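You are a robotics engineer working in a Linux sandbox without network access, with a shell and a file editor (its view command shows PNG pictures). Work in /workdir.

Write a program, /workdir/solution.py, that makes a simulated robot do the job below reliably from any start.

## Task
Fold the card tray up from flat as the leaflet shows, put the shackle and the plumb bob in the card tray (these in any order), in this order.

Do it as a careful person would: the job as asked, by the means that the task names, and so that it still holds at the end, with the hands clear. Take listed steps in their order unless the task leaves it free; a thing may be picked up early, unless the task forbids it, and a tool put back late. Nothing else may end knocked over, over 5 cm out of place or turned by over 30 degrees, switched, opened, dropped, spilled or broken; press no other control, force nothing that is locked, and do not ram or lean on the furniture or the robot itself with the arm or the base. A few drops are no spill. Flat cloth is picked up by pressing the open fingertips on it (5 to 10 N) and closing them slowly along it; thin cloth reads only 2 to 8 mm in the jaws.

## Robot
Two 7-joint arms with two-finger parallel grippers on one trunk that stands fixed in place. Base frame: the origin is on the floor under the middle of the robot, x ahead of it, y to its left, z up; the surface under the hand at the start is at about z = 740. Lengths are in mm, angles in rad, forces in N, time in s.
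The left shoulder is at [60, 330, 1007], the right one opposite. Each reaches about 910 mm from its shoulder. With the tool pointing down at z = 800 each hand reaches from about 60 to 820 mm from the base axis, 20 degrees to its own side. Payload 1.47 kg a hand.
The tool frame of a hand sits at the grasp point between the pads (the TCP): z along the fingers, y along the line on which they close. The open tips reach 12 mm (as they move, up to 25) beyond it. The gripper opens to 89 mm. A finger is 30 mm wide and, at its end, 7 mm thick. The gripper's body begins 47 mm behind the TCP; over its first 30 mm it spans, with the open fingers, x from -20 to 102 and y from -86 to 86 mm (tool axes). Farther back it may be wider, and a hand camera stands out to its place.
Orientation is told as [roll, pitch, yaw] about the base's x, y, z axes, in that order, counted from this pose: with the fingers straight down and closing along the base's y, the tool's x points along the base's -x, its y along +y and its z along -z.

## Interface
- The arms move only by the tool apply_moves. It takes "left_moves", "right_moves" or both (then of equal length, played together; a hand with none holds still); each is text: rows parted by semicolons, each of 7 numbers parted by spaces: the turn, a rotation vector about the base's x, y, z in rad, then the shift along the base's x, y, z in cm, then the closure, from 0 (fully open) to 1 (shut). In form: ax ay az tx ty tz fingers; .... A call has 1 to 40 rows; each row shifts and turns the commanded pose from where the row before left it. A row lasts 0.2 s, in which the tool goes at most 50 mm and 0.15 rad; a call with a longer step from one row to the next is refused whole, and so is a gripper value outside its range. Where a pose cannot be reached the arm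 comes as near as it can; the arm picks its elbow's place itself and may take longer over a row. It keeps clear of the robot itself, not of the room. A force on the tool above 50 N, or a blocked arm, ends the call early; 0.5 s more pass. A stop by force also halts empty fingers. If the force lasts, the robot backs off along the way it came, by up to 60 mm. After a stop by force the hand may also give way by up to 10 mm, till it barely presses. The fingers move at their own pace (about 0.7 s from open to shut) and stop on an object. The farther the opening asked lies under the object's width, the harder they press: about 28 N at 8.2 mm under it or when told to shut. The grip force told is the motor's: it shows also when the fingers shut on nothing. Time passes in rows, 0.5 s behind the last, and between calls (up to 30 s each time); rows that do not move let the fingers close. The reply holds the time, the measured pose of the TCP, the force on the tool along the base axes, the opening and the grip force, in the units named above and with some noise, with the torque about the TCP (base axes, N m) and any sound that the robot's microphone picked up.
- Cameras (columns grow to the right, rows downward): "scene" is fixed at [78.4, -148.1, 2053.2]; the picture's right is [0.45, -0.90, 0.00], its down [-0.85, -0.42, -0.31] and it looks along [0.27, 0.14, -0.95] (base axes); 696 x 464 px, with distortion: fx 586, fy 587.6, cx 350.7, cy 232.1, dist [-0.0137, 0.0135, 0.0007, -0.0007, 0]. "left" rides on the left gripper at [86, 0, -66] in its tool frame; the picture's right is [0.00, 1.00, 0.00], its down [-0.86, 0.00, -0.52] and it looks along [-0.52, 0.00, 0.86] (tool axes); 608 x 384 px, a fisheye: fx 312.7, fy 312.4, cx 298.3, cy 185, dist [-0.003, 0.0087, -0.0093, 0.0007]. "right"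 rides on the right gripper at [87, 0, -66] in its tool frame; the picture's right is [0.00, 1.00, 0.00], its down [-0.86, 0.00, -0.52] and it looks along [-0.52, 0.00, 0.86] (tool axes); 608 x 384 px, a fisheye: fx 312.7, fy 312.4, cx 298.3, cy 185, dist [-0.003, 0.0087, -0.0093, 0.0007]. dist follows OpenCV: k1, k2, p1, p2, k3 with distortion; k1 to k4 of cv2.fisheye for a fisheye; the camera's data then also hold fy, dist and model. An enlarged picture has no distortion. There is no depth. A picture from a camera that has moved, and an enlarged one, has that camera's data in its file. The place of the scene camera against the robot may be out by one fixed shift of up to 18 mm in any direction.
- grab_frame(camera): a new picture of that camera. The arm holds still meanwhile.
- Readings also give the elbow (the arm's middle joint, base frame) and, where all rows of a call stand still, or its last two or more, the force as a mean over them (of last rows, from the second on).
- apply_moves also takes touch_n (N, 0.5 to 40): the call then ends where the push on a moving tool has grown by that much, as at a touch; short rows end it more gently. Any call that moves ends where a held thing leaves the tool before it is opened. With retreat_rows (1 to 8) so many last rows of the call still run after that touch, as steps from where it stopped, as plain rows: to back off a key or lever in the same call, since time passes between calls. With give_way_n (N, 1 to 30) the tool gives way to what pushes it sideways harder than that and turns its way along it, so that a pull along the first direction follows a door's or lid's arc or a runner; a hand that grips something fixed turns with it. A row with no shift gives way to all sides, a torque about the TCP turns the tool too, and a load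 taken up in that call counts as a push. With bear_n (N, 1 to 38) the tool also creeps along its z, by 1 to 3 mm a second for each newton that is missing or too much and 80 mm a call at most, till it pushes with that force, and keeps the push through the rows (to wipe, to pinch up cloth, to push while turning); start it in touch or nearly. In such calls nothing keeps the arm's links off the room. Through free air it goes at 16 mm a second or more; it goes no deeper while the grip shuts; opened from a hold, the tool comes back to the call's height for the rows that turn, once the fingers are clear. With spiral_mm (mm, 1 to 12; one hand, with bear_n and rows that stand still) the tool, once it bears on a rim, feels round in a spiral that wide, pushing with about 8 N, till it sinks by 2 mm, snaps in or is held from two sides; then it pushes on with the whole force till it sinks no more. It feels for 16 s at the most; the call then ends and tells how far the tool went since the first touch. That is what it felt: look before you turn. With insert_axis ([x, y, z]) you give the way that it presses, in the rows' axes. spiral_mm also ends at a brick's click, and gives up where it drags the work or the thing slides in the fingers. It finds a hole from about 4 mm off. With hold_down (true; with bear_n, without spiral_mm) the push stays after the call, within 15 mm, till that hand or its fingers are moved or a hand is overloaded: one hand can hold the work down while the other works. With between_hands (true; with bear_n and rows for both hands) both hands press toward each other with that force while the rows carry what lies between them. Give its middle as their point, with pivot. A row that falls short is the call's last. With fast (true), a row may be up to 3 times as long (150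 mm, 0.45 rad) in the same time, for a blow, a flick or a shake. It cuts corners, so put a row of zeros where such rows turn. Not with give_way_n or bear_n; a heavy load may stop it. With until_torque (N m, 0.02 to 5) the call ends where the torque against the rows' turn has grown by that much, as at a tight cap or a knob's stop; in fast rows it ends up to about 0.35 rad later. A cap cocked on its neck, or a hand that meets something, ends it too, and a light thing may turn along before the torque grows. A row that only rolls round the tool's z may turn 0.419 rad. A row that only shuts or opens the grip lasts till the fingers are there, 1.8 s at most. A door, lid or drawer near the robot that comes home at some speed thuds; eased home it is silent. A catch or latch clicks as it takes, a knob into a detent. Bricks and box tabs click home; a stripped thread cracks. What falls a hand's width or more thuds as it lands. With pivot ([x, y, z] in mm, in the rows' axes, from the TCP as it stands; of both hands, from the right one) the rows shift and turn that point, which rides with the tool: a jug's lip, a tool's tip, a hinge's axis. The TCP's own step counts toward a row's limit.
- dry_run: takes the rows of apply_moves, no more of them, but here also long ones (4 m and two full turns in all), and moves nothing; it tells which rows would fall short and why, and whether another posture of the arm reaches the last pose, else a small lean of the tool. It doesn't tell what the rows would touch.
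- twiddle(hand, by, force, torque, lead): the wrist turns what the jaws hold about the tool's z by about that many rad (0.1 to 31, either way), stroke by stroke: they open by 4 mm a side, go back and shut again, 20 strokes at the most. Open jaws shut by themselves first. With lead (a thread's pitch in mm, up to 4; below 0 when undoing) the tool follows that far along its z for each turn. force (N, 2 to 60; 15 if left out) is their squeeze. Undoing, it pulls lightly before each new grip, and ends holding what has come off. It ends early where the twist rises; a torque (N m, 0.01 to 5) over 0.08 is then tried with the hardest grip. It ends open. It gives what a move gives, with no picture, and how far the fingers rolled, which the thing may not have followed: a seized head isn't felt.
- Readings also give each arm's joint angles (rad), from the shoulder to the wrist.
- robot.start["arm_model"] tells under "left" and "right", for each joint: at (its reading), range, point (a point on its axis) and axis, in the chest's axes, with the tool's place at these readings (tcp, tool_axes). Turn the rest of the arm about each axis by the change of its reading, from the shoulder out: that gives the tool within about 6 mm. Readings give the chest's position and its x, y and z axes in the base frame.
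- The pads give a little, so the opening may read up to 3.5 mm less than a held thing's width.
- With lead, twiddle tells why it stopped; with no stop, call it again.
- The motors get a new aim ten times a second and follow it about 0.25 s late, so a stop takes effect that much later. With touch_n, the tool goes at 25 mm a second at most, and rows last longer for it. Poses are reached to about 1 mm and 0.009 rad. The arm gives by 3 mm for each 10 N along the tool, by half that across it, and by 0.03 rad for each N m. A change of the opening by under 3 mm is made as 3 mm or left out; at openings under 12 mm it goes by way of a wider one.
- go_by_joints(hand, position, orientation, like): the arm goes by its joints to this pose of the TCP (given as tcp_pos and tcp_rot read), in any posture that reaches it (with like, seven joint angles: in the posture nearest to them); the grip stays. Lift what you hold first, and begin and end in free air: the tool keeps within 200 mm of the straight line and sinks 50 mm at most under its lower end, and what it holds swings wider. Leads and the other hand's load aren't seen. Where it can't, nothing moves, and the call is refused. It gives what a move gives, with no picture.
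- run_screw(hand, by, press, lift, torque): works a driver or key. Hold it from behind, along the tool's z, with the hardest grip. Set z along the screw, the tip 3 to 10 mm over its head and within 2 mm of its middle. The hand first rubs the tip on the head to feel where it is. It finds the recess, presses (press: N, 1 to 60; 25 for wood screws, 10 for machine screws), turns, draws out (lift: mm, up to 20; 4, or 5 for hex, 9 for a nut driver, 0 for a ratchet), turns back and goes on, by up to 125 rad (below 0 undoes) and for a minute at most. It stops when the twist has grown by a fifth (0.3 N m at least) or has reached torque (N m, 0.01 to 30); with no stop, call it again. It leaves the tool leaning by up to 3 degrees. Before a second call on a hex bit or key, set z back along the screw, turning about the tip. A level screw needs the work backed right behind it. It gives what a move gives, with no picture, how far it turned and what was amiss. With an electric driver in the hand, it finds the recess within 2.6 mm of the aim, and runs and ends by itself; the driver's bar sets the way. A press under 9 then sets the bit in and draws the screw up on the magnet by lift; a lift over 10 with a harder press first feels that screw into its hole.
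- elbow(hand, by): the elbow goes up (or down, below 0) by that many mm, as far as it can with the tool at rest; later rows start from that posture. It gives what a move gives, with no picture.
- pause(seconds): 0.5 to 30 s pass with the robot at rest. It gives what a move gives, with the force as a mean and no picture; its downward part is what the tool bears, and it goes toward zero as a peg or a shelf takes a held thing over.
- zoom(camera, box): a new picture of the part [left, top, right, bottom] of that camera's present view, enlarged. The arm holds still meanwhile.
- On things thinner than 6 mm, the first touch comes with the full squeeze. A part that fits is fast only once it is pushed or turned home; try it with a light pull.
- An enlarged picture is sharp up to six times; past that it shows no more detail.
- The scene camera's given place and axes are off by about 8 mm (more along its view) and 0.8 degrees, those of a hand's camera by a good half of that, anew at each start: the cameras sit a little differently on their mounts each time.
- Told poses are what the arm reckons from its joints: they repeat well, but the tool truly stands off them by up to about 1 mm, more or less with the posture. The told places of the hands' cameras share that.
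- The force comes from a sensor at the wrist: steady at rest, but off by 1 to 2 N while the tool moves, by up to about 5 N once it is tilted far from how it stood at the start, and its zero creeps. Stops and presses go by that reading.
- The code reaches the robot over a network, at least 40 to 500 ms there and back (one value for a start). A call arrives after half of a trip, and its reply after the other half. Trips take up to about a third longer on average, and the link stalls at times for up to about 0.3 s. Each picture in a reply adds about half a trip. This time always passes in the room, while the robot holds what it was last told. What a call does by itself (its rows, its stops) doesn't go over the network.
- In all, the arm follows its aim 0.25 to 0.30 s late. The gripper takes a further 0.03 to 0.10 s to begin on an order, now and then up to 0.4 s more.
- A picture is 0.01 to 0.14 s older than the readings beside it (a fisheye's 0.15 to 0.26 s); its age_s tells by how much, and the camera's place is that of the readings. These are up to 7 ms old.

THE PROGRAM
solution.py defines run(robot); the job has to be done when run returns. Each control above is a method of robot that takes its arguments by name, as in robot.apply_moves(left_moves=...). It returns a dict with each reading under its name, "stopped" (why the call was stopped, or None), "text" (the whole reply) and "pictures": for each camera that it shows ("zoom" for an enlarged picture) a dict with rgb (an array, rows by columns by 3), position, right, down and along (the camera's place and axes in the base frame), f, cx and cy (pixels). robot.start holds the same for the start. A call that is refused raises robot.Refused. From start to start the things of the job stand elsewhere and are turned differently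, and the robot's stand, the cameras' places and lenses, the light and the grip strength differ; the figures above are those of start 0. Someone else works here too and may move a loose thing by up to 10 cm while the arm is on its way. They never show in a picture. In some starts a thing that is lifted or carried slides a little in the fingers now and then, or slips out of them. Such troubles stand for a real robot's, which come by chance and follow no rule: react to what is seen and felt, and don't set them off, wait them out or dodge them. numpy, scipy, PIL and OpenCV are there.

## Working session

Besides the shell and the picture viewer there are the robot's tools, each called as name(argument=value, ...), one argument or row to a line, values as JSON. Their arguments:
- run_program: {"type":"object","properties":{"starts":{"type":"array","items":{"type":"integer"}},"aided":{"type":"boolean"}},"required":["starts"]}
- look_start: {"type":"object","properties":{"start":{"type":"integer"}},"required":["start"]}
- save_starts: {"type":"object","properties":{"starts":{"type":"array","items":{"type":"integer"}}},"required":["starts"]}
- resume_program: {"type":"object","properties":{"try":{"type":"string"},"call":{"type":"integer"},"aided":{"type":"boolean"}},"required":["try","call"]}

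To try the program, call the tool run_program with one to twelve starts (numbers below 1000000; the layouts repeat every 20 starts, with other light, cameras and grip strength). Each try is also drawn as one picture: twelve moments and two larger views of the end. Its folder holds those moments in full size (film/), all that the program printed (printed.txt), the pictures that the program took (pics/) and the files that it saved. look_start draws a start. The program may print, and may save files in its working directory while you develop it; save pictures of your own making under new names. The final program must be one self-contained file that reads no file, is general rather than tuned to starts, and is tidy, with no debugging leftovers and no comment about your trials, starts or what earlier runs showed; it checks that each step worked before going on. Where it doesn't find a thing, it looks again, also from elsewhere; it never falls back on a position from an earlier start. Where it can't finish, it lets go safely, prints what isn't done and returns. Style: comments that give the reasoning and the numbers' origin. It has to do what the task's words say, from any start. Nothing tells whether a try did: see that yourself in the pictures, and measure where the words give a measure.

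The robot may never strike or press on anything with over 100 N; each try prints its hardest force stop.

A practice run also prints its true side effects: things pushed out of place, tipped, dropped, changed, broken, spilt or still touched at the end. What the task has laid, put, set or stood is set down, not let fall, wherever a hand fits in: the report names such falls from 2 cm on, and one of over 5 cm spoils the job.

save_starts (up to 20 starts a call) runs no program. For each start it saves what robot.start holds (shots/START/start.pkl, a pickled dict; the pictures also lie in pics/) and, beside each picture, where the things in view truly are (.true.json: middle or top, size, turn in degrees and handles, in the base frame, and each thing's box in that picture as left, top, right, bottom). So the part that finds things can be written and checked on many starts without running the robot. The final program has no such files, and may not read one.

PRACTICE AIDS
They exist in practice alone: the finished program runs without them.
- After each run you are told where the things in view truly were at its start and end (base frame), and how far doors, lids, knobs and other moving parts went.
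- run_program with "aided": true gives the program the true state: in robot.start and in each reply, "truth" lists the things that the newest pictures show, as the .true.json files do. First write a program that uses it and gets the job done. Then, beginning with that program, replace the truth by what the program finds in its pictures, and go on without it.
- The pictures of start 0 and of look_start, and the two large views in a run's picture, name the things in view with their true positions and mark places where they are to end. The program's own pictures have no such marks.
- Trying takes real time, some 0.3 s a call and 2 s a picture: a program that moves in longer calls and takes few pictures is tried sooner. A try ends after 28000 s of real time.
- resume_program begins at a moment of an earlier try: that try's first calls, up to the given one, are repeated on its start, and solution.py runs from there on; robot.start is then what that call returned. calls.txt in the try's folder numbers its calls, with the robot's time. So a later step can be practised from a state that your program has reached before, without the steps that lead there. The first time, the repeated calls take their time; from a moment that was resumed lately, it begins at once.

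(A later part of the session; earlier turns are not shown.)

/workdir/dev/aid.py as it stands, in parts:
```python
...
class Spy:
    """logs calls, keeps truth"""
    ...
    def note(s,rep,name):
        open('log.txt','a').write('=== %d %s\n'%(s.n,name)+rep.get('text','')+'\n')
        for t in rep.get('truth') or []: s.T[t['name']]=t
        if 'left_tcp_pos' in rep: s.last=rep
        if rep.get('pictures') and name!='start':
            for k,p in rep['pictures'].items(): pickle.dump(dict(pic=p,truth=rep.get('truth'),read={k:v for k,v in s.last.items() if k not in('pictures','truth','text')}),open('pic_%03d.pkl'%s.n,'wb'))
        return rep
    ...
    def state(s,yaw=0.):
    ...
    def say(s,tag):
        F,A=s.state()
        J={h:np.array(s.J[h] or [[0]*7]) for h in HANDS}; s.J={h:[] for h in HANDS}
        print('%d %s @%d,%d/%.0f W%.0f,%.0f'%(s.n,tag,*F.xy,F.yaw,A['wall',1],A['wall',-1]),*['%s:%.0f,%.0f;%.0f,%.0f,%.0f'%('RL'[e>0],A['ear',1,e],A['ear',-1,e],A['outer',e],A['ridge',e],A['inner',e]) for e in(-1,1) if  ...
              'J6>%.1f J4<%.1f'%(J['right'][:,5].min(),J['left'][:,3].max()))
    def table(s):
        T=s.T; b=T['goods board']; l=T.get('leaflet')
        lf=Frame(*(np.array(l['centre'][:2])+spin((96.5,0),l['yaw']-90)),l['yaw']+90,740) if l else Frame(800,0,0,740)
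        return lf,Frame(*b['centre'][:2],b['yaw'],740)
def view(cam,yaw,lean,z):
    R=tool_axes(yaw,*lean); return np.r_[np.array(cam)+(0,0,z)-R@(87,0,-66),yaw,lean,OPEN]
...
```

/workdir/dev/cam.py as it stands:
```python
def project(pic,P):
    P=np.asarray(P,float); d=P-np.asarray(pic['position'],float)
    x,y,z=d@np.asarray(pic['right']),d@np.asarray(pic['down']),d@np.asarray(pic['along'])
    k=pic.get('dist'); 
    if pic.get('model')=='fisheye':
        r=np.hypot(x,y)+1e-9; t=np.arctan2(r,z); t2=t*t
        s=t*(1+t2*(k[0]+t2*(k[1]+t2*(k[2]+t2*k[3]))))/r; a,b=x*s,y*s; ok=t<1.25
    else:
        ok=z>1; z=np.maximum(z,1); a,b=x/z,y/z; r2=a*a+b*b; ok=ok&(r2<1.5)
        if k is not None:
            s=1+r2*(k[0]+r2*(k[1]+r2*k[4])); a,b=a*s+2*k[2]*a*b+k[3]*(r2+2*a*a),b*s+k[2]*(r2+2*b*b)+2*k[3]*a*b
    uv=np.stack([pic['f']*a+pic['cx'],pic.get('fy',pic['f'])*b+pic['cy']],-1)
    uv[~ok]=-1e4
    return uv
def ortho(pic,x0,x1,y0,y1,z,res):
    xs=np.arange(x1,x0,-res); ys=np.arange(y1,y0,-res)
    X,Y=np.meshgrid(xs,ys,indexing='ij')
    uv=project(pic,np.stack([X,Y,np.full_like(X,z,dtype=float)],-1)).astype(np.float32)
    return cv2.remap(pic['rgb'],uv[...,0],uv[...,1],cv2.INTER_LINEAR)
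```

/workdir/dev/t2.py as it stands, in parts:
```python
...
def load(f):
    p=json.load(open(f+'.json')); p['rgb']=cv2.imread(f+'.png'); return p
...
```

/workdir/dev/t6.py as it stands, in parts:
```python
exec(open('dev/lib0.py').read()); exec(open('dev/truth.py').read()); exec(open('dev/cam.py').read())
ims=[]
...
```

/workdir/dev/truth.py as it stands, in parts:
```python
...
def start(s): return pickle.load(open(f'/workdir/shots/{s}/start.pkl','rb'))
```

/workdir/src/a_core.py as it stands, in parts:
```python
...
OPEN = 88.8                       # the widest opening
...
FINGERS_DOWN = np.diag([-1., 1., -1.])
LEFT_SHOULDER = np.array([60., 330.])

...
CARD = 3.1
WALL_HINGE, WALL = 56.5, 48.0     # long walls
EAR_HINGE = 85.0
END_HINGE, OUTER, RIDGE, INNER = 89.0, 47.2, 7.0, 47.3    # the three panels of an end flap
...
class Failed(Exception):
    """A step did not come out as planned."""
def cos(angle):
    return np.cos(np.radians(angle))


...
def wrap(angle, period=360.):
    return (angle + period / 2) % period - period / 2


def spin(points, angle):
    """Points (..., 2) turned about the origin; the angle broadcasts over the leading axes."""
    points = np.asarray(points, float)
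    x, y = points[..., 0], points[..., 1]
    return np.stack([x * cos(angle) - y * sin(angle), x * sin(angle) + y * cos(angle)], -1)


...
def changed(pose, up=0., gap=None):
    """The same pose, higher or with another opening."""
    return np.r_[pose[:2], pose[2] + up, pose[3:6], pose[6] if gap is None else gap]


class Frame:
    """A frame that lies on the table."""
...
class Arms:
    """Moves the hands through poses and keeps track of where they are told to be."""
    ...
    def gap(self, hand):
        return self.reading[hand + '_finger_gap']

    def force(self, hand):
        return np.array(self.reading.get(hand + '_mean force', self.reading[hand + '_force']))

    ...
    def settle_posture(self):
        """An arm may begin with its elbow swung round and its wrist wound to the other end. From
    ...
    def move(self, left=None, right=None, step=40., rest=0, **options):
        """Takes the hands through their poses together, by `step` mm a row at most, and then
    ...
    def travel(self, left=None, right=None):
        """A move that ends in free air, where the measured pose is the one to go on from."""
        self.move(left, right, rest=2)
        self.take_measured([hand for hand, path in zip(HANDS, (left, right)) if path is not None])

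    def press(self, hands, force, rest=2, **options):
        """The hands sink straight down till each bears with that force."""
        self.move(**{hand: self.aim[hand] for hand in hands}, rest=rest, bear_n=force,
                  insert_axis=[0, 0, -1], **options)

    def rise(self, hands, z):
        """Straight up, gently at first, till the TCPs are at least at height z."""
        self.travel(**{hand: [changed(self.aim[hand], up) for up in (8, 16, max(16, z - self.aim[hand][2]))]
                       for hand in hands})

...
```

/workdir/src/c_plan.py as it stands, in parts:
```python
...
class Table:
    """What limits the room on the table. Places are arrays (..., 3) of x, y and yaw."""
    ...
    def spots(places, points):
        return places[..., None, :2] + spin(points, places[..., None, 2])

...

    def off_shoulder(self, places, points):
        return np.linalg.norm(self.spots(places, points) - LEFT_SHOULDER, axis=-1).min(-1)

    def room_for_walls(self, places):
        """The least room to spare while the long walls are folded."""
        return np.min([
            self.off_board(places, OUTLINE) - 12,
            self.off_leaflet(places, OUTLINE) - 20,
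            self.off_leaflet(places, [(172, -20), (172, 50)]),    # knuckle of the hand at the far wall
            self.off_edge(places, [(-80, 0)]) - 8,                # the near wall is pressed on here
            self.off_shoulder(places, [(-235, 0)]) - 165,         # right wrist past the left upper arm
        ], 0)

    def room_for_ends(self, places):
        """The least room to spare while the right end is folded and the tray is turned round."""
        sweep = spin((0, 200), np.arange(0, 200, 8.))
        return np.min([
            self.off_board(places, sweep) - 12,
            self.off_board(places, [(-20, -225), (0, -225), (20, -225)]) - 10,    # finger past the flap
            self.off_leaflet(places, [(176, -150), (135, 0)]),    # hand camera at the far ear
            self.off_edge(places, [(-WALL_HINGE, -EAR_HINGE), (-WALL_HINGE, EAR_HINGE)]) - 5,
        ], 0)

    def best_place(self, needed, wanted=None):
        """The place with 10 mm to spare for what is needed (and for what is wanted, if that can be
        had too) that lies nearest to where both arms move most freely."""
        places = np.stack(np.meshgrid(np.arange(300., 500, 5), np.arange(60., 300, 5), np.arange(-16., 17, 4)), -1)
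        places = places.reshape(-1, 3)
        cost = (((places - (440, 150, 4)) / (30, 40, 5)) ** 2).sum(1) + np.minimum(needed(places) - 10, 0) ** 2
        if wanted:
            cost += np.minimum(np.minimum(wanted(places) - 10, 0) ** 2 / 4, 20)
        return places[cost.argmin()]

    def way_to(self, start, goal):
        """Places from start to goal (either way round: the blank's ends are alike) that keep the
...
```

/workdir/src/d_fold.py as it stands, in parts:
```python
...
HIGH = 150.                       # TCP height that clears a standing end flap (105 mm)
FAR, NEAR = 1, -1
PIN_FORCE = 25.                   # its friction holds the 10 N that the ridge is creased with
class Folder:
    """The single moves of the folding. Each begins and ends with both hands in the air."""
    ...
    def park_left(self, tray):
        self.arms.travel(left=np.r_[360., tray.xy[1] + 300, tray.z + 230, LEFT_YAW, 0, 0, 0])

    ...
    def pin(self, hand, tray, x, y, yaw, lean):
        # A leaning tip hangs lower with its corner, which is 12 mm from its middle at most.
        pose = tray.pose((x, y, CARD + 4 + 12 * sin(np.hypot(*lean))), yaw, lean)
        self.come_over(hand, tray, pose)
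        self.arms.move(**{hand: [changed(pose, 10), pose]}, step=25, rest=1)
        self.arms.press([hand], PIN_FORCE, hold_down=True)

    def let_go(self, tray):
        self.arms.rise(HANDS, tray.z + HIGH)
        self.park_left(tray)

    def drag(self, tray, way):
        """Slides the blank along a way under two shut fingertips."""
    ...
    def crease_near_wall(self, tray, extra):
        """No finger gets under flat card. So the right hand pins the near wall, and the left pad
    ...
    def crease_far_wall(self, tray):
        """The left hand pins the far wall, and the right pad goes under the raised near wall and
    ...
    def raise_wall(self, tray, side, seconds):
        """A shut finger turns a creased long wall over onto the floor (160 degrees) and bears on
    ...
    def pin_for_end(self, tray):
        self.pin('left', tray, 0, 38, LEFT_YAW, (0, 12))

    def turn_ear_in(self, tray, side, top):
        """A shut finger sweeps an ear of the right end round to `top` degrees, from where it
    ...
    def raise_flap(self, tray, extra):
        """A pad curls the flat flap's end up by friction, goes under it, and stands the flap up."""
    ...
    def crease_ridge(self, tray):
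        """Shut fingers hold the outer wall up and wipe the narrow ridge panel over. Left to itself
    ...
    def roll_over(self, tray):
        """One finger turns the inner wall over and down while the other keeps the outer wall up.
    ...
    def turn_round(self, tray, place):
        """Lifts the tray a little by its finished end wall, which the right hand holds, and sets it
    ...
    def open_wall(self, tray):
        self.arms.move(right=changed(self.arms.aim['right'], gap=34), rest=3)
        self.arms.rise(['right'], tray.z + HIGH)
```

View /workdir/v/s.png

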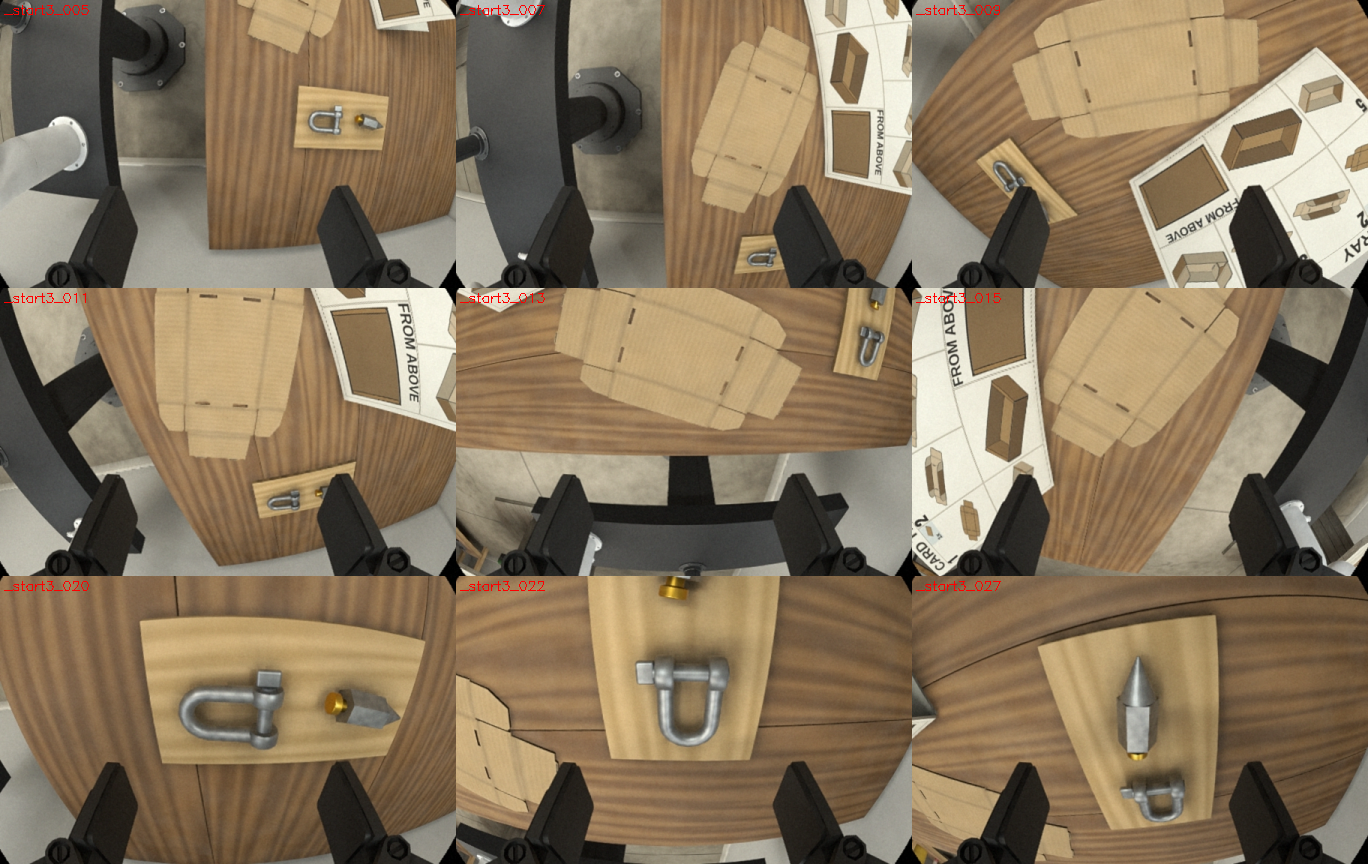

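View /workdir/v/o.png

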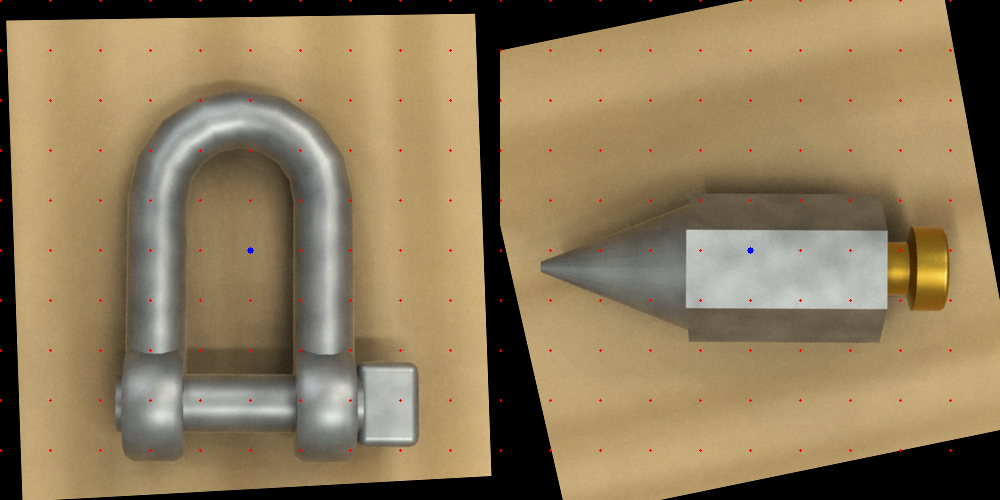

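```bash
cd /workdir; python3 - <<'E'
s=open('src/d_fold.py').read()
s=s.replace('''        self.arms.press([hand], PIN_FORCE, hold_down=True)
''','''        self.arms.lean_on(hand, PIN_FORCE)
''')
open('src/d_fold.py','w').write(s)
s=open('src/a_core.py').read()
s=s.replace('''    def rise(self, hands, z):''','''    def lean_on(self, hand, force):
        """Bears down and stays so. The aim is left under the surface and the arm's own give (0.3 mm
        for each N) makes the force, which is steadier than a controlled push. Pressing also bends
        the arm sideways; the aim is shifted to take that push off the card."""
        self.press([hand], 8)
        for _ in range(4):
            self.move(**{hand: self.aim[hand]}, rest=2)
            lack = np.array([0, 0, force]) - self.force(hand)
            if np.abs(lack).max() < 3:
                break
            self.move(**{hand: self.aim[hand] - np.r_[lack * (0.2, 0.2, 0.25), 0, 0, 0, 0]}, step=2.5)

    def rise(self, hands, z):''')
s=s.replace('''    def press(self, hands, force, rest=2, **options):''','''    def press(self, hands, force):''').replace('''rest=rest, bear_n=force,
                  insert_axis=[0, 0, -1], **options)''','''rest=2, bear_n=force, insert_axis=[0, 0, -1])''')
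s=s.replace("LEFT_SHOULDER = np.array([60., 330.])","LEFT_SHOULDER, RIGHT_SHOULDER = np.array([60., 330.]), np.array([60., -330.])\nREACH = 725.                      # from a shoulder to a wrist over the table, seen from above")
open('src/a_core.py','w').write(s)
s=open('src/c_plan.py').read()
s=s.replace('''    def off_shoulder(self, places, points):
        return np.linalg.norm(self.spots(places, points) - LEFT_SHOULDER, axis=-1).min(-1)''','''    def off_shoulder(self, places, points, shoulder=LEFT_SHOULDER):
        return np.linalg.norm(self.spots(places, points) - shoulder, axis=-1).min(-1)''')
s=s.replace('''right wrist past the left upper arm
''','''right wrist past the left upper arm
            REACH - self.off_shoulder(places, [(205, 85)]),       # left wrist, leaning out at the far wall
            REACH - self.off_shoulder(places, [(0, 0)], RIGHT_SHOULDER),
''')
s=s.replace('''(-WALL_HINGE, EAR_HINGE)]) - 5,
''','''(-WALL_HINGE, EAR_HINGE)]) - 5,
            REACH - self.off_shoulder(places, [(0, END_HINGE)], RIGHT_SHOULDER),
''').replace("np.arange(300., 500, 5), np.arange(60., 300, 5)","np.arange(300., 600, 5), np.arange(0., 300, 5)")
open('src/c_plan.py','w').write(s)
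E
cat > src/e_load.py <<'E'
# ---------------------------------------------------------------------------------------------
# Loading

CARRY = 72.                       # a carried thing's height: 20 mm over the tray's walls


class Loader:
    """Takes a thing with the right hand and sets it down in the tray."""

    def __init__(self, arms):
        self.arms = arms

    @staticmethod
    def grip(kind, at):
        """The pose that holds a thing across its middle with the tips 2.5 mm over what it lies on.
        Of the two yaws that do so, this one is farther from the ends of the wrist's range."""
        yaw = wrap(at.yaw + 130, 180) - 130
        return at.pose((0, 0, 2.5), yaw - at.yaw, gap=kind.width)

    def hover(self, kind, at):
        """Comes to where the hand's camera has the thing in the middle of its picture."""
        pose = changed(self.grip(kind, at), 75, OPEN)
        self.arms.travel(right=[changed(pose, max(0, self.arms.aim['right'][2] - pose[2])), pose])

    def take(self, kind, at):
        arms = self.arms
        pose = changed(self.grip(kind, at), gap=kind.width + 22)
        arms.move(right=changed(pose, 32), step=25, rest=1)
        if arms.move(right=pose, step=5, touch_n=6):
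            raise Failed('a finger met something beside the ' + kind.name)
        arms.move(right=changed(pose, gap=kind.width - 14), rest=4)
        if abs(arms.gap('right') - kind.width + 2) > 6:
            raise Failed('the fingers did not close on the ' + kind.name)

    def put(self, kind, at, tray, half):
        """Carries the held thing to the left (1) or right (-1) half of the tray."""
        arms = self.arms
        held = arms.aim['right']
        yaw = wrap(tray.yaw + 130, 180) - 130
        facing = np.sign(cos(at.yaw + yaw - held[3] - tray.yaw))
        half = half or facing * kind.head
        # The fingers' backs slope outward, so the hand leans in to keep them off the end wall.
        down = tray.pose((facing * kind.offset, half * kind.berth, CARD + 2.5), yaw - tray.yaw,
                         (0, -half * kind.lean), kind.width)
        down = changed(down, gap=held[6])
        lifted = changed(held, CARRY - (at.z - tray.z))
        # First toward the robot, then along the table: that way passes in front of the leaflet.
        corner = np.r_[min(lifted[0], down[0]), lifted[1:]]
        arms.carrying = True
        try:
            arms.move(right=lifted, step=15)
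            arms.move(right=[corner, changed(down, CARRY - CARD)], step=30, rest=1)
            arms.move(right=changed(down, 24), step=10)
            arms.move(right=changed(down, -6), step=3, touch_n=3)
        finally:
            arms.carrying = False
        sank = arms.aim['right'][2] - down[2]
        arms.move(right=changed(arms.aim['right'], gap=kind.width + 8), rest=3)
        arms.rise(['right'], tray.z + HIGH)
        return half, sank


E
python3 - <<'E'
import json,glob
edges={0:290,1:330,2:215,3:405,4:200,5:220,6:205,7:275,8:285,9:230,10:275,11:195,12:150,13:270,14:270,15:285,16:205,17:250,18:300,19:225}
import pickle
D={}
for k in range(20):
    s=pickle.load(open('/workdir/shots/%d/start.pkl'%k,'rb')); D[int(round(s['right_tcp_pos'][0]/4)),k]=[s['right_tcp_pos'][0],s['right_tcp_pos'][1],edges[k]]
open('/workdir/dev/edges.py','w').write('EDGES=np.array(%s)\n'%list(D.values()))
E
cat > dev/r.py <<'E'
from types import SimpleNamespace as NS
KINDS=[NS(name='shackle',width=45,head=-1,offset=-3,berth=21,lean=0),NS(name='plumb bob',width=28,head=0,offset=9,berth=38,lean=8)]
def look(S,arms,tray,tag):
    for cam,lean in(((10,0,320),(-19,0)),((120,-100,260),(0,0))):
        arms.travel(right=view(np.r_[tray.xy+cam[:2],cam[2]],-180,lean,tray.z)); S.grab_frame(camera='right')
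    S.say(tag); return S.state()
def run(robot):
    S=Spy(robot); arms=Arms(S); do=Folder(arms)
    try: job(S,arms,do)
    except Failed as e: S.say('FAILED '+str(e)[:150])
def job(S,arms,do):
    edge=EDGES[np.linalg.norm(EDGES[:,:2]-S.start['right_tcp_pos'][:2],axis=1).argmin(),2]
    arms.settle_posture(); do.park_left(Frame(400,200,0,740))
    for y in(-220,130):
        arms.travel(right=view((420,y,450),-90,(0,-19),740)); S.grab_frame(camera='right')
    tray,A=S.state()
    for yaw in(-30,-105,-180,-255):
        arms.travel(right=np.r_[tray.xy,740+280,yaw,0,0,OPEN]); S.grab_frame(camera='right')
    lf,board=S.table(); table=Table(edge,lf,board)
    tray,A=look(S,arms,tray,'seen')
    def place(tray,goal,need):
        for i in range(4):
            now=np.r_[tray.xy,tray.yaw]
            if np.linalg.norm(now[:2]-goal[:2])<20 and abs(wrap(now[2]-goal[2],180))<5 and need(now)>min(0,need(goal)-6): break
            way=table.way_to(now,goal); way[-1]+=(way[-1]-way[0])*0.12
            do.drag(tray,way); tray,A=look(S,arms,Frame(*goal,740),'drag')
        return tray
    goal=table.best_place(table.room_for_walls,table.room_for_ends); print('goal',goal,table.room_for_walls(goal).round(),table.room_for_ends(goal).round(),'leaflet',lf.xy)
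    tray=place(tray,goal,table.room_for_walls)
    do.crease_near_wall(tray,0); tray,A=look(S,arms,tray,'near')
    do.crease_far_wall(tray); tray,A=look(S,arms,tray,'far')
    do.raise_wall(tray,FAR,15); tray,A=look(S,arms,tray,'farup')
    do.raise_wall(tray,NEAR,15); tray,A=look(S,arms,tray,'nearup')
    goal=table.best_place(table.room_for_ends)
    if table.room_for_ends(np.r_[tray.xy,tray.yaw])<0: tray=place(tray,goal,table.room_for_ends)
    for end in range(2):
        do.pin_for_end(tray)
        for side in(FAR,NEAR): do.turn_ear_in(tray,side,160)
        do.let_go(tray); tray,A=look(S,arms,tray,'ears')
        do.pin_for_end(tray); do.raise_flap(tray,0); do.let_go(tray); tray,A=look(S,arms,tray,'flap')
        do.pin_for_end(tray); f=do.crease_ridge(tray); S.say('ridge %.0fN'%f)
        c=arms.clicks; do.roll_over(tray); S.say('roll %d gap %.1f'%(arms.clicks-c,arms.gap('right')))
        if arms.clicks==c:
            do.open_wall(tray); do.let_go(tray); look(S,arms,tray,'open'); raise Failed('no click')
        if end==0: tray=do.turn_round(tray,goal)
        else: do.open_wall(tray); do.let_go(tray)
        tray,A=look(S,arms,tray,'end')
    L=Loader(arms); half=0
    for k in KINDS:
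        arms.travel(right=view((*board.xy,300),-90,(0,-19),740)); S.grab_frame(camera='right')
        t=S.T[k.name]
        if k.head: at=Frame(*(t['centre'][:2]+spin((0,0),t['yaw'])),t['yaw']+90,749)
        else: at=Frame(*(t['centre'][:2]+spin((7,0),t['yaw'])),t['yaw'],749)
        L.hover(k,at); S.grab_frame(camera='right'); L.take(k,at); g=arms.gap('right'); half,sank=L.put(k,at,tray,-half)
        tray,A=look(S,arms,tray,'put gap %.1f sank %.1f'%(g,sank)); print(spin(S.T[k.name]['centre'][:2]-tray.xy,-tray.yaw),S.T[k.name]['centre'][2])
E
./mk src/a_core.py src/c_plan.py src/d_fold.py src/e_load.py dev/aid.py dev/edges.py dev/r.py
```

```text
(no output)
```

run_program(
  starts=[3,5,11,15],
  aided=true,
)

```text
start 3: the program ran to its end; ended at 486 s after 220 calls; force stops 0; side effects: none; picture: runs/034_start3/film.png
truly, at the start (base frame, mm): card tray middle [572.0, 41.0, 741.0], turned -110.0 degrees; shackle middle [611.0, -278.0, 759.0], turned 88.0 degrees; card tray inside top [576.0, 39.0, 743.0], turned -110.0 degrees; plumb bob middle [721.0, -282.0, 761.0], turned 168.0 degrees; card tray left front ear middle [534.0, 170.0, 741.0], turned to -0.0 degrees (shut 90.0, open 0.0); goods board middle [666.0, -280.0, 744.0], turned 88.0 degrees; card tray front wall middle [496.0, 68.0, 741.0], turned to -0.0 degrees (shut 90.0, open 0.0); card tray left outer wall middle [609.0, 147.0, 741.0], turned to 0.0 degrees (shut 90.0, open 0.0); card tray right inner wall middle [516.0, -116.0, 741.0], turned to -0.0 degrees (shut 90.0, open 0.0); card tray left wall top middle [619.0, 173.0, 741.0], turned to -0.0 degrees (shut 90.0, open 0.0); card tray right front ear middle [461.0, -36.0, 741.0], turned to -0.0 degrees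 (shut 90.0, open 0.0); card tray left inner wall middle [628.0, 198.0, 741.0], turned to -0.0 degrees (shut 90.0, open 0.0); card tray right wall top middle [525.0, -91.0, 741.0], turned to -0.0 degrees (shut 90.0, open 0.0); card tray right outer wall middle [534.0, -65.0, 741.0], turned to 0.0 degrees (shut 90.0, open 0.0); card tray right back ear middle [610.0, -89.0, 741.0], turned to -0.0 degrees (shut 90.0, open 0.0); card tray left back ear middle [683.0, 117.0, 741.0], turned to 0.0 degrees (shut 90.0, open 0.0)
truly, at the end (base frame, mm): card tray middle [494.0, 157.0, 741.0], turned -89.0 degrees; shackle middle [611.0, -278.0, 759.0], turned 88.0 degrees; card tray inside top [498.0, 157.0, 743.0], turned -89.0 degrees; plumb bob middle [721.0, -282.0, 761.0], turned 168.0 degrees; card tray right back ear middle [528.0, 71.0, 765.0], turned to 87.7 degrees (shut 90.0, open 0.0); card tray right front ear middle [463.0, 71.0, 765.0], turned to 90.1 degrees (shut 90.0, open 0.0); card tray right outer wall middle [497.0, 44.0, 742.0], turned to 0.7 degrees (shut 90.0, open 0.0); card tray right wall top middle [497.0, 17.0, 742.0], turned to 0.8 degrees (shut 90.0, open 0.0); card tray back wall middle [551.0, 158.0, 766.0], turned to 89.1 degrees (shut 90.0, open 0.0); card tray right inner wall middle [498.0, -10.0, 743.0], turned to 0.6 degrees (shut 90.0, open 0.0); card tray front wall middle [437.0, 155.0, 766.0], turned to 87.6 degrees (shut 90.0, open 0.0); card tray left back ear middle [565.0, 261.0, 764.0], turned to -43.5 degrees (shut 90.0, open 0.0); card tray left front ear middle [417.0, 257.0, 763.0], turned to -44.4 degrees (shut 90.0, open 0.0); card tray left outer wall middle [491.0, 269.0, 742.0], turned to 0.0 degrees (shut 90.0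, open 0.0); card tray left inner wall middle [490.0, 323.0, 742.0], turned to -0.0 degrees (shut 90.0, open 0.0); leaflet middle [803.0, 147.0, 873.0], turned -79.0 degrees
truly, parts that move: card tray left front ear turns from 90 (shut) to 0 (open) degrees: -0 at the start, -77.9 to 0.1 on the way, -44.4 at the end; card tray front wall turns from 90 (shut) to 0 (open) degrees: -0 at the start, -0 to 160.5 on the way, 87.6 at the end; card tray left outer wall turns from 90 (shut) to 0 (open) degrees: 0 at the start, 0 to 1.8 on the way, 0 at the end; card tray right inner wall turns from 90 (shut) to 0 (open) degrees: -0 at the start, -0 to 0.6 on the way, 0.6 at the end; card tray left wall top turns from 90 (shut) to 0 (open) degrees: -0 at the start, -0 to 0.1 on the way, 0.1 at the end; card tray right front ear turns from 90 (shut) to 0 (open) degrees: -0 at the start, -77.9 to 161.1 on the way, 90.1 at the end; card tray left inner wall turns from 90 (shut) to 0 (open) degrees: -0 at the start, -0 to -0 on the way, -0 at the end; card tray right wall top turns from 90 (shut) to 0 (open) degrees: -0 at the start, -0 to 0.8 on the way, 0.8 at the end
19 seen @572,41/-20 W-0,-0 J6>0.8 J4<2.4
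goal [505. 145.   4.] 12.0 11.0 leaflet [708.3 128.6]
30 drag @513,147/-1 W0,0 J6>0.7 J4<2.6
41 drag @509,146/1 W0,0 J6>0.7 J4<2.6
65 near @502,147/2 W1,22 J6>0.5 J4<2.5
87 far @499,149/0 W22,27 J6>0.5 J4<2.5
110 farup @498,149/0 W96,27 R:-44,-0;0,0,-0 L:-44,-0;0,0,-0 J6>0.5 J4<2.5
133 nearup @497,150/0 W96,96 R:-44,-44;0,0,-0 L:-44,-44;0,0,-0 J6>0.5 J4<2.5
158 ears @495,151/1 W89,88 R:88,90;0,0,-0 L:-44,-44;0,0,-0 J6>0.3 J4<2.5
188 flap @496,156/1 W89,88 R:88,90;1,1,1 L:-44,-44;0,0,-0 J6>0.5 J4<2.5
203 ridge -0N @496,156/1 W89,88 R:88,90;1,1,1 L:-44,-44;0,0,-0 J6>0.5 J4<2.4
212 roll 0 gap 9.9 @496,156/1 W89,88 R:88,90;1,1,1 L:-44,-44;0,0,-0 J6>0.6 J4<2.4
220 open @494,157/1 W89,88 R:88,90;1,1,1 L:-44,-44;0,0,-0 J6>0.8 J4<2.5
220 FAILED no click @494,157/1 W89,88 R:88,90;1,1,1 L:-44,-44;0,0,-0 J6>0.0 J4<0.0

start 5: the program ran to its end; ended at 13 s after 4 calls; force stops 0; side effects: none; picture: runs/034_start5/film.png
truly, at the start (base frame, mm): card tray middle [394.0, 151.0, 741.0], turned 176.0 degrees; shackle middle [430.0, -142.0, 759.0], turned -87.0 degrees; card tray inside top [393.0, 147.0, 743.0], turned 176.0 degrees; plumb bob middle [321.0, -148.0, 761.0], turned -7.0 degrees; card tray left front ear middle [508.0, 222.0, 741.0], turned to -0.0 degrees (shut 90.0, open 0.0); goods board middle [376.0, -145.0, 744.0], turned -87.0 degrees; card tray front wall middle [399.0, 232.0, 741.0], turned to -0.0 degrees (shut 90.0, open 0.0); card tray left outer wall middle [506.0, 143.0, 741.0], turned to 0.0 degrees (shut 90.0, open 0.0); card tray left wall top middle [533.0, 141.0, 741.0], turned to -0.0 degrees (shut 90.0, open 0.0); card tray left inner wall middle [560.0, 139.0, 741.0], turned to -0.0 degrees (shut 90.0, open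 0.0); card tray left back ear middle [497.0, 64.0, 741.0], turned to 0.0 degrees (shut 90.0, open 0.0); card tray back wall middle [388.0, 71.0, 741.0], turned to -0.0 degrees (shut 90.0, open 0.0); card tray right front ear middle [290.0, 238.0, 741.0], turned to -0.0 degrees (shut 90.0, open 0.0); card tray right outer wall middle [281.0, 159.0, 741.0], turned to -0.0 degrees (shut 90.0, open 0.0); leaflet middle [745.0, 163.0, 873.0], turned -87.0 degrees; card tray right wall top middle [254.0, 161.0, 741.0], turned to -0.0 degrees (shut 90.0, open 0.0)
truly, at the end (base frame, mm): card tray middle [394.0, 151.0, 741.0], turned 176.0 degrees; shackle middle [430.0, -142.0, 759.0], turned -87.0 degrees; card tray inside top [393.0, 147.0, 743.0], turned 176.0 degrees; plumb bob middle [321.0, -148.0, 761.0], turned -7.0 degrees; goods board middle [376.0, -145.0, 744.0], turned -87.0 degrees; card tray right front ear middle [290.0, 238.0, 741.0], turned to -0.0 degrees (shut 90.0, open 0.0); card tray front wall middle [399.0, 232.0, 741.0], turned to -0.0 degrees (shut 90.0, open 0.0); card tray left front ear middle [508.0, 222.0, 741.0], turned to -0.0 degrees (shut 90.0, open 0.0); card tray right outer wall middle [281.0, 159.0, 741.0], turned to -0.0 degrees (shut 90.0, open 0.0); card tray right wall top middle [254.0, 161.0, 741.0], turned to -0.0 degrees (shut 90.0, open 0.0); card tray right inner wall middle [227.0, 163.0, 741.0], turned to -0.0 degrees (shut 90.0, open 0.0); card tray back wall middle [388.0, 71.0, 741.0], turned to -0.0 degrees (shut 90.0, open 0.0); card tray left back ear middle [497.0, 64.0, 741.0], turned to 0.0 degrees (shut 90.0, open 0.0); card tray left outer wall middle [506.0, 143.0, 741.0], turned to 0.0 degrees (shut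 90.0, open 0.0)
truly, parts that move: card tray left front ear turns from 90 (shut) to 0 (open) degrees: -0 at the start, -0 to -0 on the way, -0 at the end; card tray front wall turns from 90 (shut) to 0 (open) degrees: -0 at the start, -0 to -0 on the way, -0 at the end; card tray left outer wall turns from 90 (shut) to 0 (open) degrees: 0 at the start, 0 to 0 on the way, 0 at the end; card tray left wall top turns from 90 (shut) to 0 (open) degrees: -0 at the start, -0 to -0 on the way, -0 at the end; card tray left inner wall turns from 90 (shut) to 0 (open) degrees: -0 at the start, -0 to -0 on the way, -0 at the end; card tray left back ear turns from 90 (shut) to 0 (open) degrees: 0 at the start, 0 to 0 on the way, 0 at the end; card tray back wall turns from 90 (shut) to 0 (open) degrees: -0 at the start, -0 to -0 on the way, -0 at the end; card tray right front ear turns from 90 (shut) to 0 (open) degrees: -0 at the start, -0 to -0 on the way, -0 at the end
4 FAILED stopped in row 2 (right hand): the arm was blocked (forearm on something outside); the commanded pose is now the measured one @394,151/86 W-0,-0 J6>1.2 J4<2.4

start 11: the program ran to its end; ended at 12 s after 4 calls; force stops 0; side effects: none; picture: runs/034_start11/film.png
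truly, at the start (base frame, mm): card tray middle [329.0, 248.0, 741.0], turned -115.0 degrees; shackle middle [445.0, -151.0, 759.0], turned -43.0 degrees; card tray inside top [333.0, 246.0, 743.0], turned -115.0 degrees; plumb bob middle [371.0, -232.0, 761.0], turned 37.0 degrees; card tray back wall middle [403.0, 214.0, 741.0], turned to -0.0 degrees (shut 90.0, open 0.0); leaflet middle [637.0, 274.0, 873.0], turned -103.0 degrees; goods board middle [409.0, -191.0, 744.0], turned -43.0 degrees; card tray left back ear middle [448.0, 313.0, 741.0], turned to 0.0 degrees (shut 90.0, open 0.0); card tray right back ear middle [355.0, 115.0, 741.0], turned to -0.0 degrees (shut 90.0, open 0.0); card tray left outer wall middle [377.0, 350.0, 741.0], turned to 0.0 degrees (shut 90.0, open 0.0); card tray right outer wall middle [282.0, 146.0, 741.0], turned to 0.0 degrees (shut 90.0, open 0.0); card tray left wall top middle [389.0, 374.0, 741.0], turned to -0.0 degrees (shut 90.0, open 0.0); card tray front wall middle [256.0, 282.0, 741.0], turned to -0.0 degrees (shut 90.0, open 0.0); card tray right wall top middle [270.0, 121.0, 741.0], turned to -0.0 degrees (shut 90.0, open 0.0); card tray left inner wall middle [400.0, 399.0, 741.0], turned to -0.0 degrees (shut 90.0, open 0.0); card tray left front ear middle [304.0, 380.0, 741.0], turned to -0.0 degrees (shut 90.0, open 0.0)
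truly, at the end (base frame, mm): card tray middle [329.0, 248.0, 741.0], turned -115.0 degrees; shackle middle [445.0, -151.0, 759.0], turned -43.0 degrees; card tray inside top [333.0, 246.0, 743.0], turned -115.0 degrees; plumb bob middle [371.0, -232.0, 761.0], turned 37.0 degrees; card tray left inner wall middle [400.0, 399.0, 741.0], turned to -0.0 degrees (shut 90.0, open 0.0); card tray left wall top middle [389.0, 374.0, 741.0], turned to -0.0 degrees (shut 90.0, open 0.0); card tray left front ear middle [304.0, 380.0, 741.0], turned to -0.0 degrees (shut 90.0, open 0.0); card tray left outer wall middle [377.0, 350.0, 741.0], turned to 0.0 degrees (shut 90.0, open 0.0); card tray left back ear middle [448.0, 313.0, 741.0], turned to 0.0 degrees (shut 90.0, open 0.0); card tray front wall middle [256.0, 282.0, 741.0], turned to -0.0 degrees (shut 90.0, open 0.0); goods board middle [409.0, -191.0, 744.0], turned -43.0 degrees; card tray back wall middle [403.0, 214.0, 741.0], turned to -0.0 degrees (shut 90.0, open 0.0); leaflet middle [637.0, 274.0, 873.0], turned -103.0 degrees; card tray right front ear middle [211.0, 182.0, 741.0], turned to -0.0 degrees (shut 90.0, open 0.0); card tray right outer wall middle [282.0, 146.0, 741.0], turned to 0.0 degrees (shut 90.0, open 0.0); card tray right back ear middle [355.0, 115.0, 741.0], turned to -0.0 degrees (shut 90.0, open 0.0)
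truly, parts that move: card tray back wall turns from 90 (shut) to 0 (open) degrees: -0 at the start, -0 to -0 on the way, -0 at the end; card tray left back ear turns from 90 (shut) to 0 (open) degrees: 0 at the start, 0 to 0 on the way, 0 at the end; card tray right back ear turns from 90 (shut) to 0 (open) degrees: -0 at the start, -0 to -0 on the way, -0 at the end; card tray left outer wall turns from 90 (shut) to 0 (open) degrees: 0 at the start, 0 to 0 on the way, 0 at the end; card tray right outer wall turns from 90 (shut) to 0 (open) degrees: 0 at the start, 0 to 0 on the way, 0 at the end; card tray left wall top turns from 90 (shut) to 0 (open) degrees: -0 at the start, -0 to -0 on the way, -0 at the end; card tray front wall turns from 90 (shut) to 0 (open) degrees: -0 at the start, -0 to -0 on the way, -0 at the end; card tray right wall top turns from 90 (shut) to 0 (open) degrees: -0 at the start, -0 to -0 on the way, -0 at the end
4 FAILED stopped in row 3 (right hand): the arm was blocked; the commanded pose is now the measured one @329,248/-25 W-0,-0 J6>1.3 J4<2.4

start 15: the program ran to its end; ended at 11 s after 4 calls; force stops 0; side effects: none; picture: runs/034_start15/film.png
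truly, at the start (base frame, mm): card tray middle [419.0, 111.0, 741.0], turned 74.0 degrees; shackle middle [475.0, -142.0, 759.0], turned -2.0 degrees; card tray inside top [415.0, 112.0, 743.0], turned 74.0 degrees; plumb bob middle [472.0, -251.0, 761.0], turned 78.0 degrees; goods board middle [474.0, -196.0, 744.0], turned -2.0 degrees; card tray right outer wall middle [450.0, 219.0, 741.0], turned to 0.0 degrees (shut 90.0, open 0.0); card tray front wall middle [496.0, 89.0, 741.0], turned to -0.0 degrees (shut 90.0, open 0.0); card tray right wall top middle [457.0, 245.0, 741.0], turned to -0.0 degrees (shut 90.0, open 0.0); card tray right front ear middle [525.0, 194.0, 741.0], turned to -0.0 degrees (shut 90.0, open 0.0); card tray back wall middle [341.0, 133.0, 741.0], turned to -0.0 degrees (shut 90.0, open 0.0); card tray right back ear middle [373.0, 238.0, 741.0], turned to -0.0 degrees (shut 90.0, open 0.0); card tray right inner wall middle [465.0, 271.0, 741.0], turned to -0.0 degrees (shut 90.0, open 0.0); card tray left outer wall middle [387.0, 3.0, 741.0], turned to 0.0 degrees (shut 90.0, open 0.0); card tray left front ear middle [464.0, -16.0, 741.0], turned to -0.0 degrees (shut 90.0, open 0.0); card tray left back ear middle [312.0, 28.0, 741.0], turned to 0.0 degrees (shut 90.0, open 0.0); card tray left wall top middle [380.0, -23.0, 741.0], turned to -0.0 degrees (shut 90.0, open 0.0)
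truly, at the end (base frame, mm): card tray middle [419.0, 111.0, 741.0], turned 74.0 degrees; shackle middle [475.0, -142.0, 759.0], turned -2.0 degrees; card tray inside top [415.0, 112.0, 743.0], turned 74.0 degrees; plumb bob middle [472.0, -251.0, 761.0], turned 78.0 degrees; goods board middle [474.0, -196.0, 744.0], turned -2.0 degrees; card tray right inner wall middle [465.0, 271.0, 741.0], turned to -0.0 degrees (shut 90.0, open 0.0); card tray right back ear middle [373.0, 238.0, 741.0], turned to -0.0 degrees (shut 90.0, open 0.0); card tray right wall top middle [457.0, 245.0, 741.0], turned to -0.0 degrees (shut 90.0, open 0.0); card tray left inner wall middle [372.0, -49.0, 741.0], turned to -0.0 degrees (shut 90.0, open 0.0); card tray left wall top middle [380.0, -23.0, 741.0], turned to -0.0 degrees (shut 90.0, open 0.0); card tray right outer wall middle [450.0, 219.0, 741.0], turned to 0.0 degrees (shut 90.0, open 0.0); card tray left front ear middle [464.0, -16.0, 741.0], turned to -0.0 degrees (shut 90.0, open 0.0); card tray left outer wall middle [387.0, 3.0, 741.0], turned to 0.0 degrees (shut 90.0, open 0.0); card tray left back ear middle [312.0, 28.0, 741.0], turned to 0.0 degrees (shut 90.0, open 0.0); card tray right front ear middle [525.0, 194.0, 741.0], turned to -0.0 degrees (shut 90.0, open 0.0); card tray back wall middle [341.0, 133.0, 741.0], turned to -0.0 degrees (shut 90.0, open 0.0)
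truly, parts that move: card tray right outer wall turns from 90 (shut) to 0 (open) degrees: 0 at the start, 0 to 0 on the way, 0 at the end; card tray front wall turns from 90 (shut) to 0 (open) degrees: -0 at the start, -0 to -0 on the way, -0 at the end; card tray right wall top turns from 90 (shut) to 0 (open) degrees: -0 at the start, -0 to -0 on the way, -0 at the end; card tray right front ear turns from 90 (shut) to 0 (open) degrees: -0 at the start, -0 to -0 on the way, -0 at the end; card tray back wall turns from 90 (shut) to 0 (open) degrees: -0 at the start, -0 to -0 on the way, -0 at the end; card tray right back ear turns from 90 (shut) to 0 (open) degrees: -0 at the start, -0 to -0 on the way, -0 at the end; card tray right inner wall turns from 90 (shut) to 0 (open) degrees: -0 at the start, -0 to -0 on the way, -0 at the end; card tray left outer wall turns from 90 (shut) to 0 (open) degrees: 0 at the start, 0 to 0 on the way, 0 at the end
4 FAILED stopped in row 2 (right hand): the arm was blocked; the commanded pose is now the measured one @419,111/-16 W-0,-0 J6>1.1 J4<2.4
```

```bash
cd /workdir; for s in 5 11 15; do awk '/^=== (2|4) /{p=1} /^=== 3 /{p=0} p' runs/034_start$s/log.txt | grep -E '===|right_(tcp|joint|elbow|force)|stop'; done; ls runs/034_start5/film | head -20 | tr '\n' ' '
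```

```text
=== 2 go_by_joints
right_tcp_pos: [395.1, -204.7, 1064.4]
right_tcp_rot: [0.005, 0.016, -1.274]
right_force: [0.2, -0.1, 0.1]
right_joint angles: [0.51, -0.422, -0.131, 2.169, -0.038, 1.384, -1.47]
right_elbow: [-0.0, -370.9, 1296.0]
stops so far: 1
stopped (right hand): the arm was blocked (forearm on something outside); the commanded pose is now the measured one
=== 4 apply_moves
right_tcp_pos: [396.6, -209.6, 1066.1]
right_tcp_rot: [0.005, 0.043, -1.297]
right_force: [0.2, 0.1, -0.1]
right_joint angles: [0.393, -0.421, -0.063, 2.166, 0.019, 1.388, -1.511]
right_elbow: [-5.0, -360.0, 1296.0]
stops so far: 2
stopped in row 2 (right hand): the arm was blocked (forearm on something outside); the commanded pose is now the measured one
=== 2 go_by_joints
right_tcp_pos: [379.3, -220.1, 1079.6]
right_tcp_rot: [-0.002, 0.0, -1.572]
right_force: [0.5, 0.3, 0.1]
right_joint angles: [0.408, -0.476, -0.058, 2.168, -0.026, 1.45, -1.21]
right_elbow: [-19.0, -368.0, 1290.9]
=== 4 apply_moves
right_tcp_pos: [399.0, -243.2, 1085.9]
right_tcp_rot: [-0.009, 0.131, -1.559]
right_force: [0.2, 0.1, 0.0]
right_joint angles: [0.271, -0.449, -0.084, 2.138, 0.094, 1.436, -1.4]
right_elbow: [-16.0, -356.0, 1294.0]
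stops so far: 1
stopped in row 3 (right hand): the arm was blocked; the commanded pose is now the measured one
=== 2 go_by_joints
right_tcp_pos: [418.5, -217.0, 1049.9]
right_tcp_rot: [0.003, 0.037, -1.033]
right_force: [0.0, 0.1, -0.1]
right_joint angles: [0.569, -0.358, -0.241, 2.149, -0.047, 1.346, -1.756]
right_elbow: [21.0, -370.1, 1299.2]
stops so far: 1
stopped (right hand): the arm was blocked; the commanded pose is now the measured one
=== 4 apply_moves
right_tcp_pos: [418.4, -220.0, 1050.4]
right_tcp_rot: [0.01, 0.054, -1.063]
right_force: [-0.1, -0.1, 0.3]
right_joint angles: [0.442, -0.356, -0.148, 2.154, 0.003, 1.342, -1.777]
right_elbow: [15.0, -359.9, 1300.0]
stops so far: 2
stopped in row 2 (right hand): the arm was blocked; the commanded pose is now the measured one
00_0s.png 01_0s.png 02_6s.png 03_6s.png 04_6s.png 05_6s.png 06_12s.png 07_12s.png 08_12s.png 09_12s.png 10_13s.png 11_13s.png 
```

View /workdir/runs/034_start5/film.png

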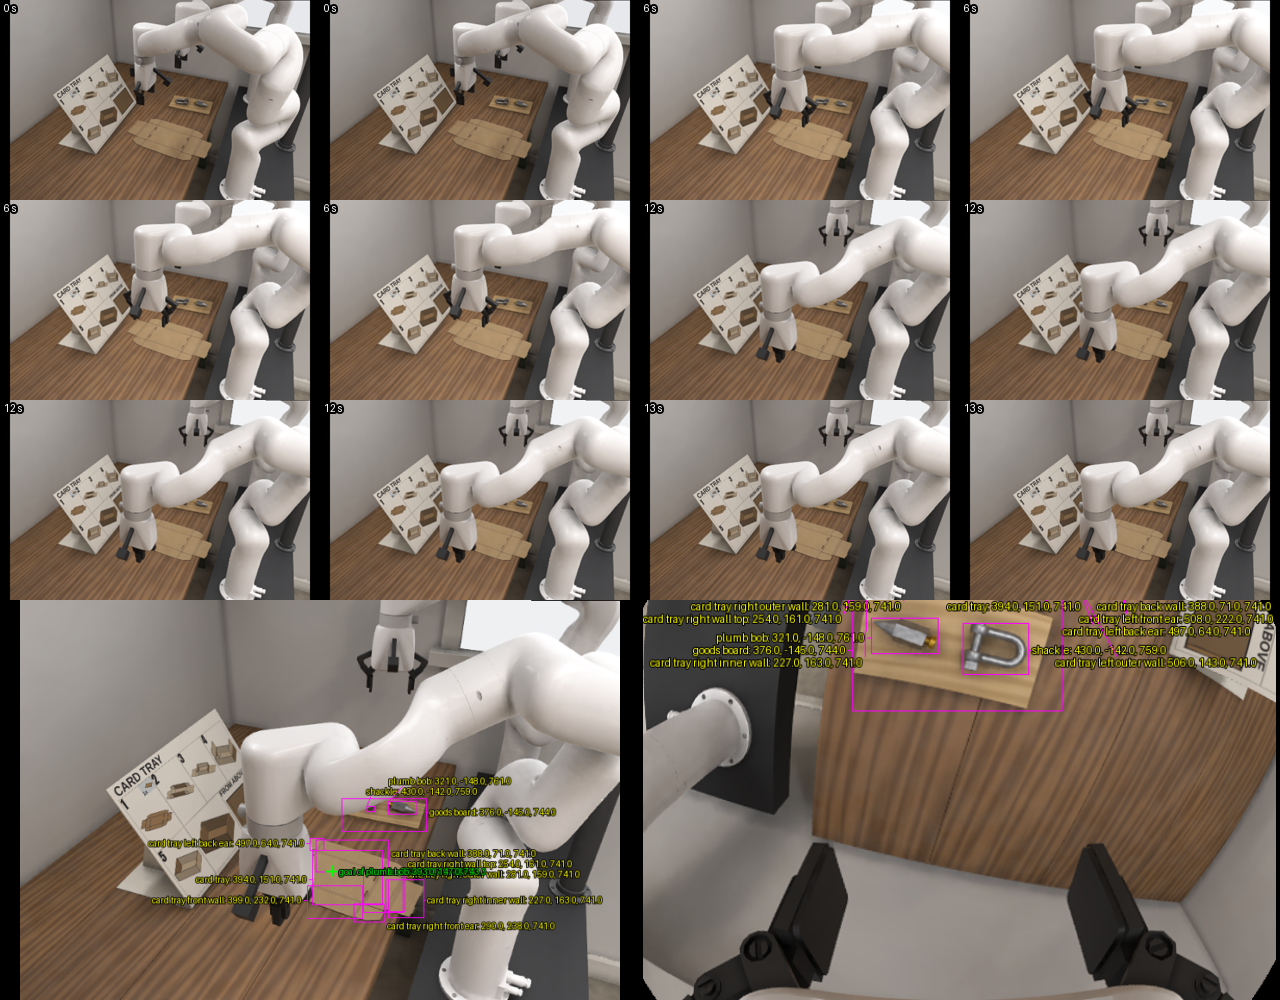

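```bash
cd /workdir; python3 - <<'E'
import pickle,numpy as np,cv2
exec(open('dev/cam.py').read())
out=[]
for k in range(20):
    s=pickle.load(open('shots/%d/start.pkl'%k,'rb')); p=s['pictures']['right']
    im=ortho(p,300,900,-800,-200,740,2.5)[:,:,::-1].copy()
    for y in range(-300,-800,-100):
        c=int((-200-y)/2.5); cv2.line(im,(c,0),(c,8),(0,0,255),1); cv2.line(im,(c,232),(c,240),(0,0,255),1); cv2.putText(im,str(-y//100),(c-4,20),0,.35,(0,0,255),1)
    cv2.putText(im,str(k),(3,40),0,.5,(0,255,255),1); out.append(im)
cv2.imwrite('v/o.png',np.vstack([np.hstack(out[i:i+5]) for i in range(0,20,5)]))
E
```

```text
(no output)
```

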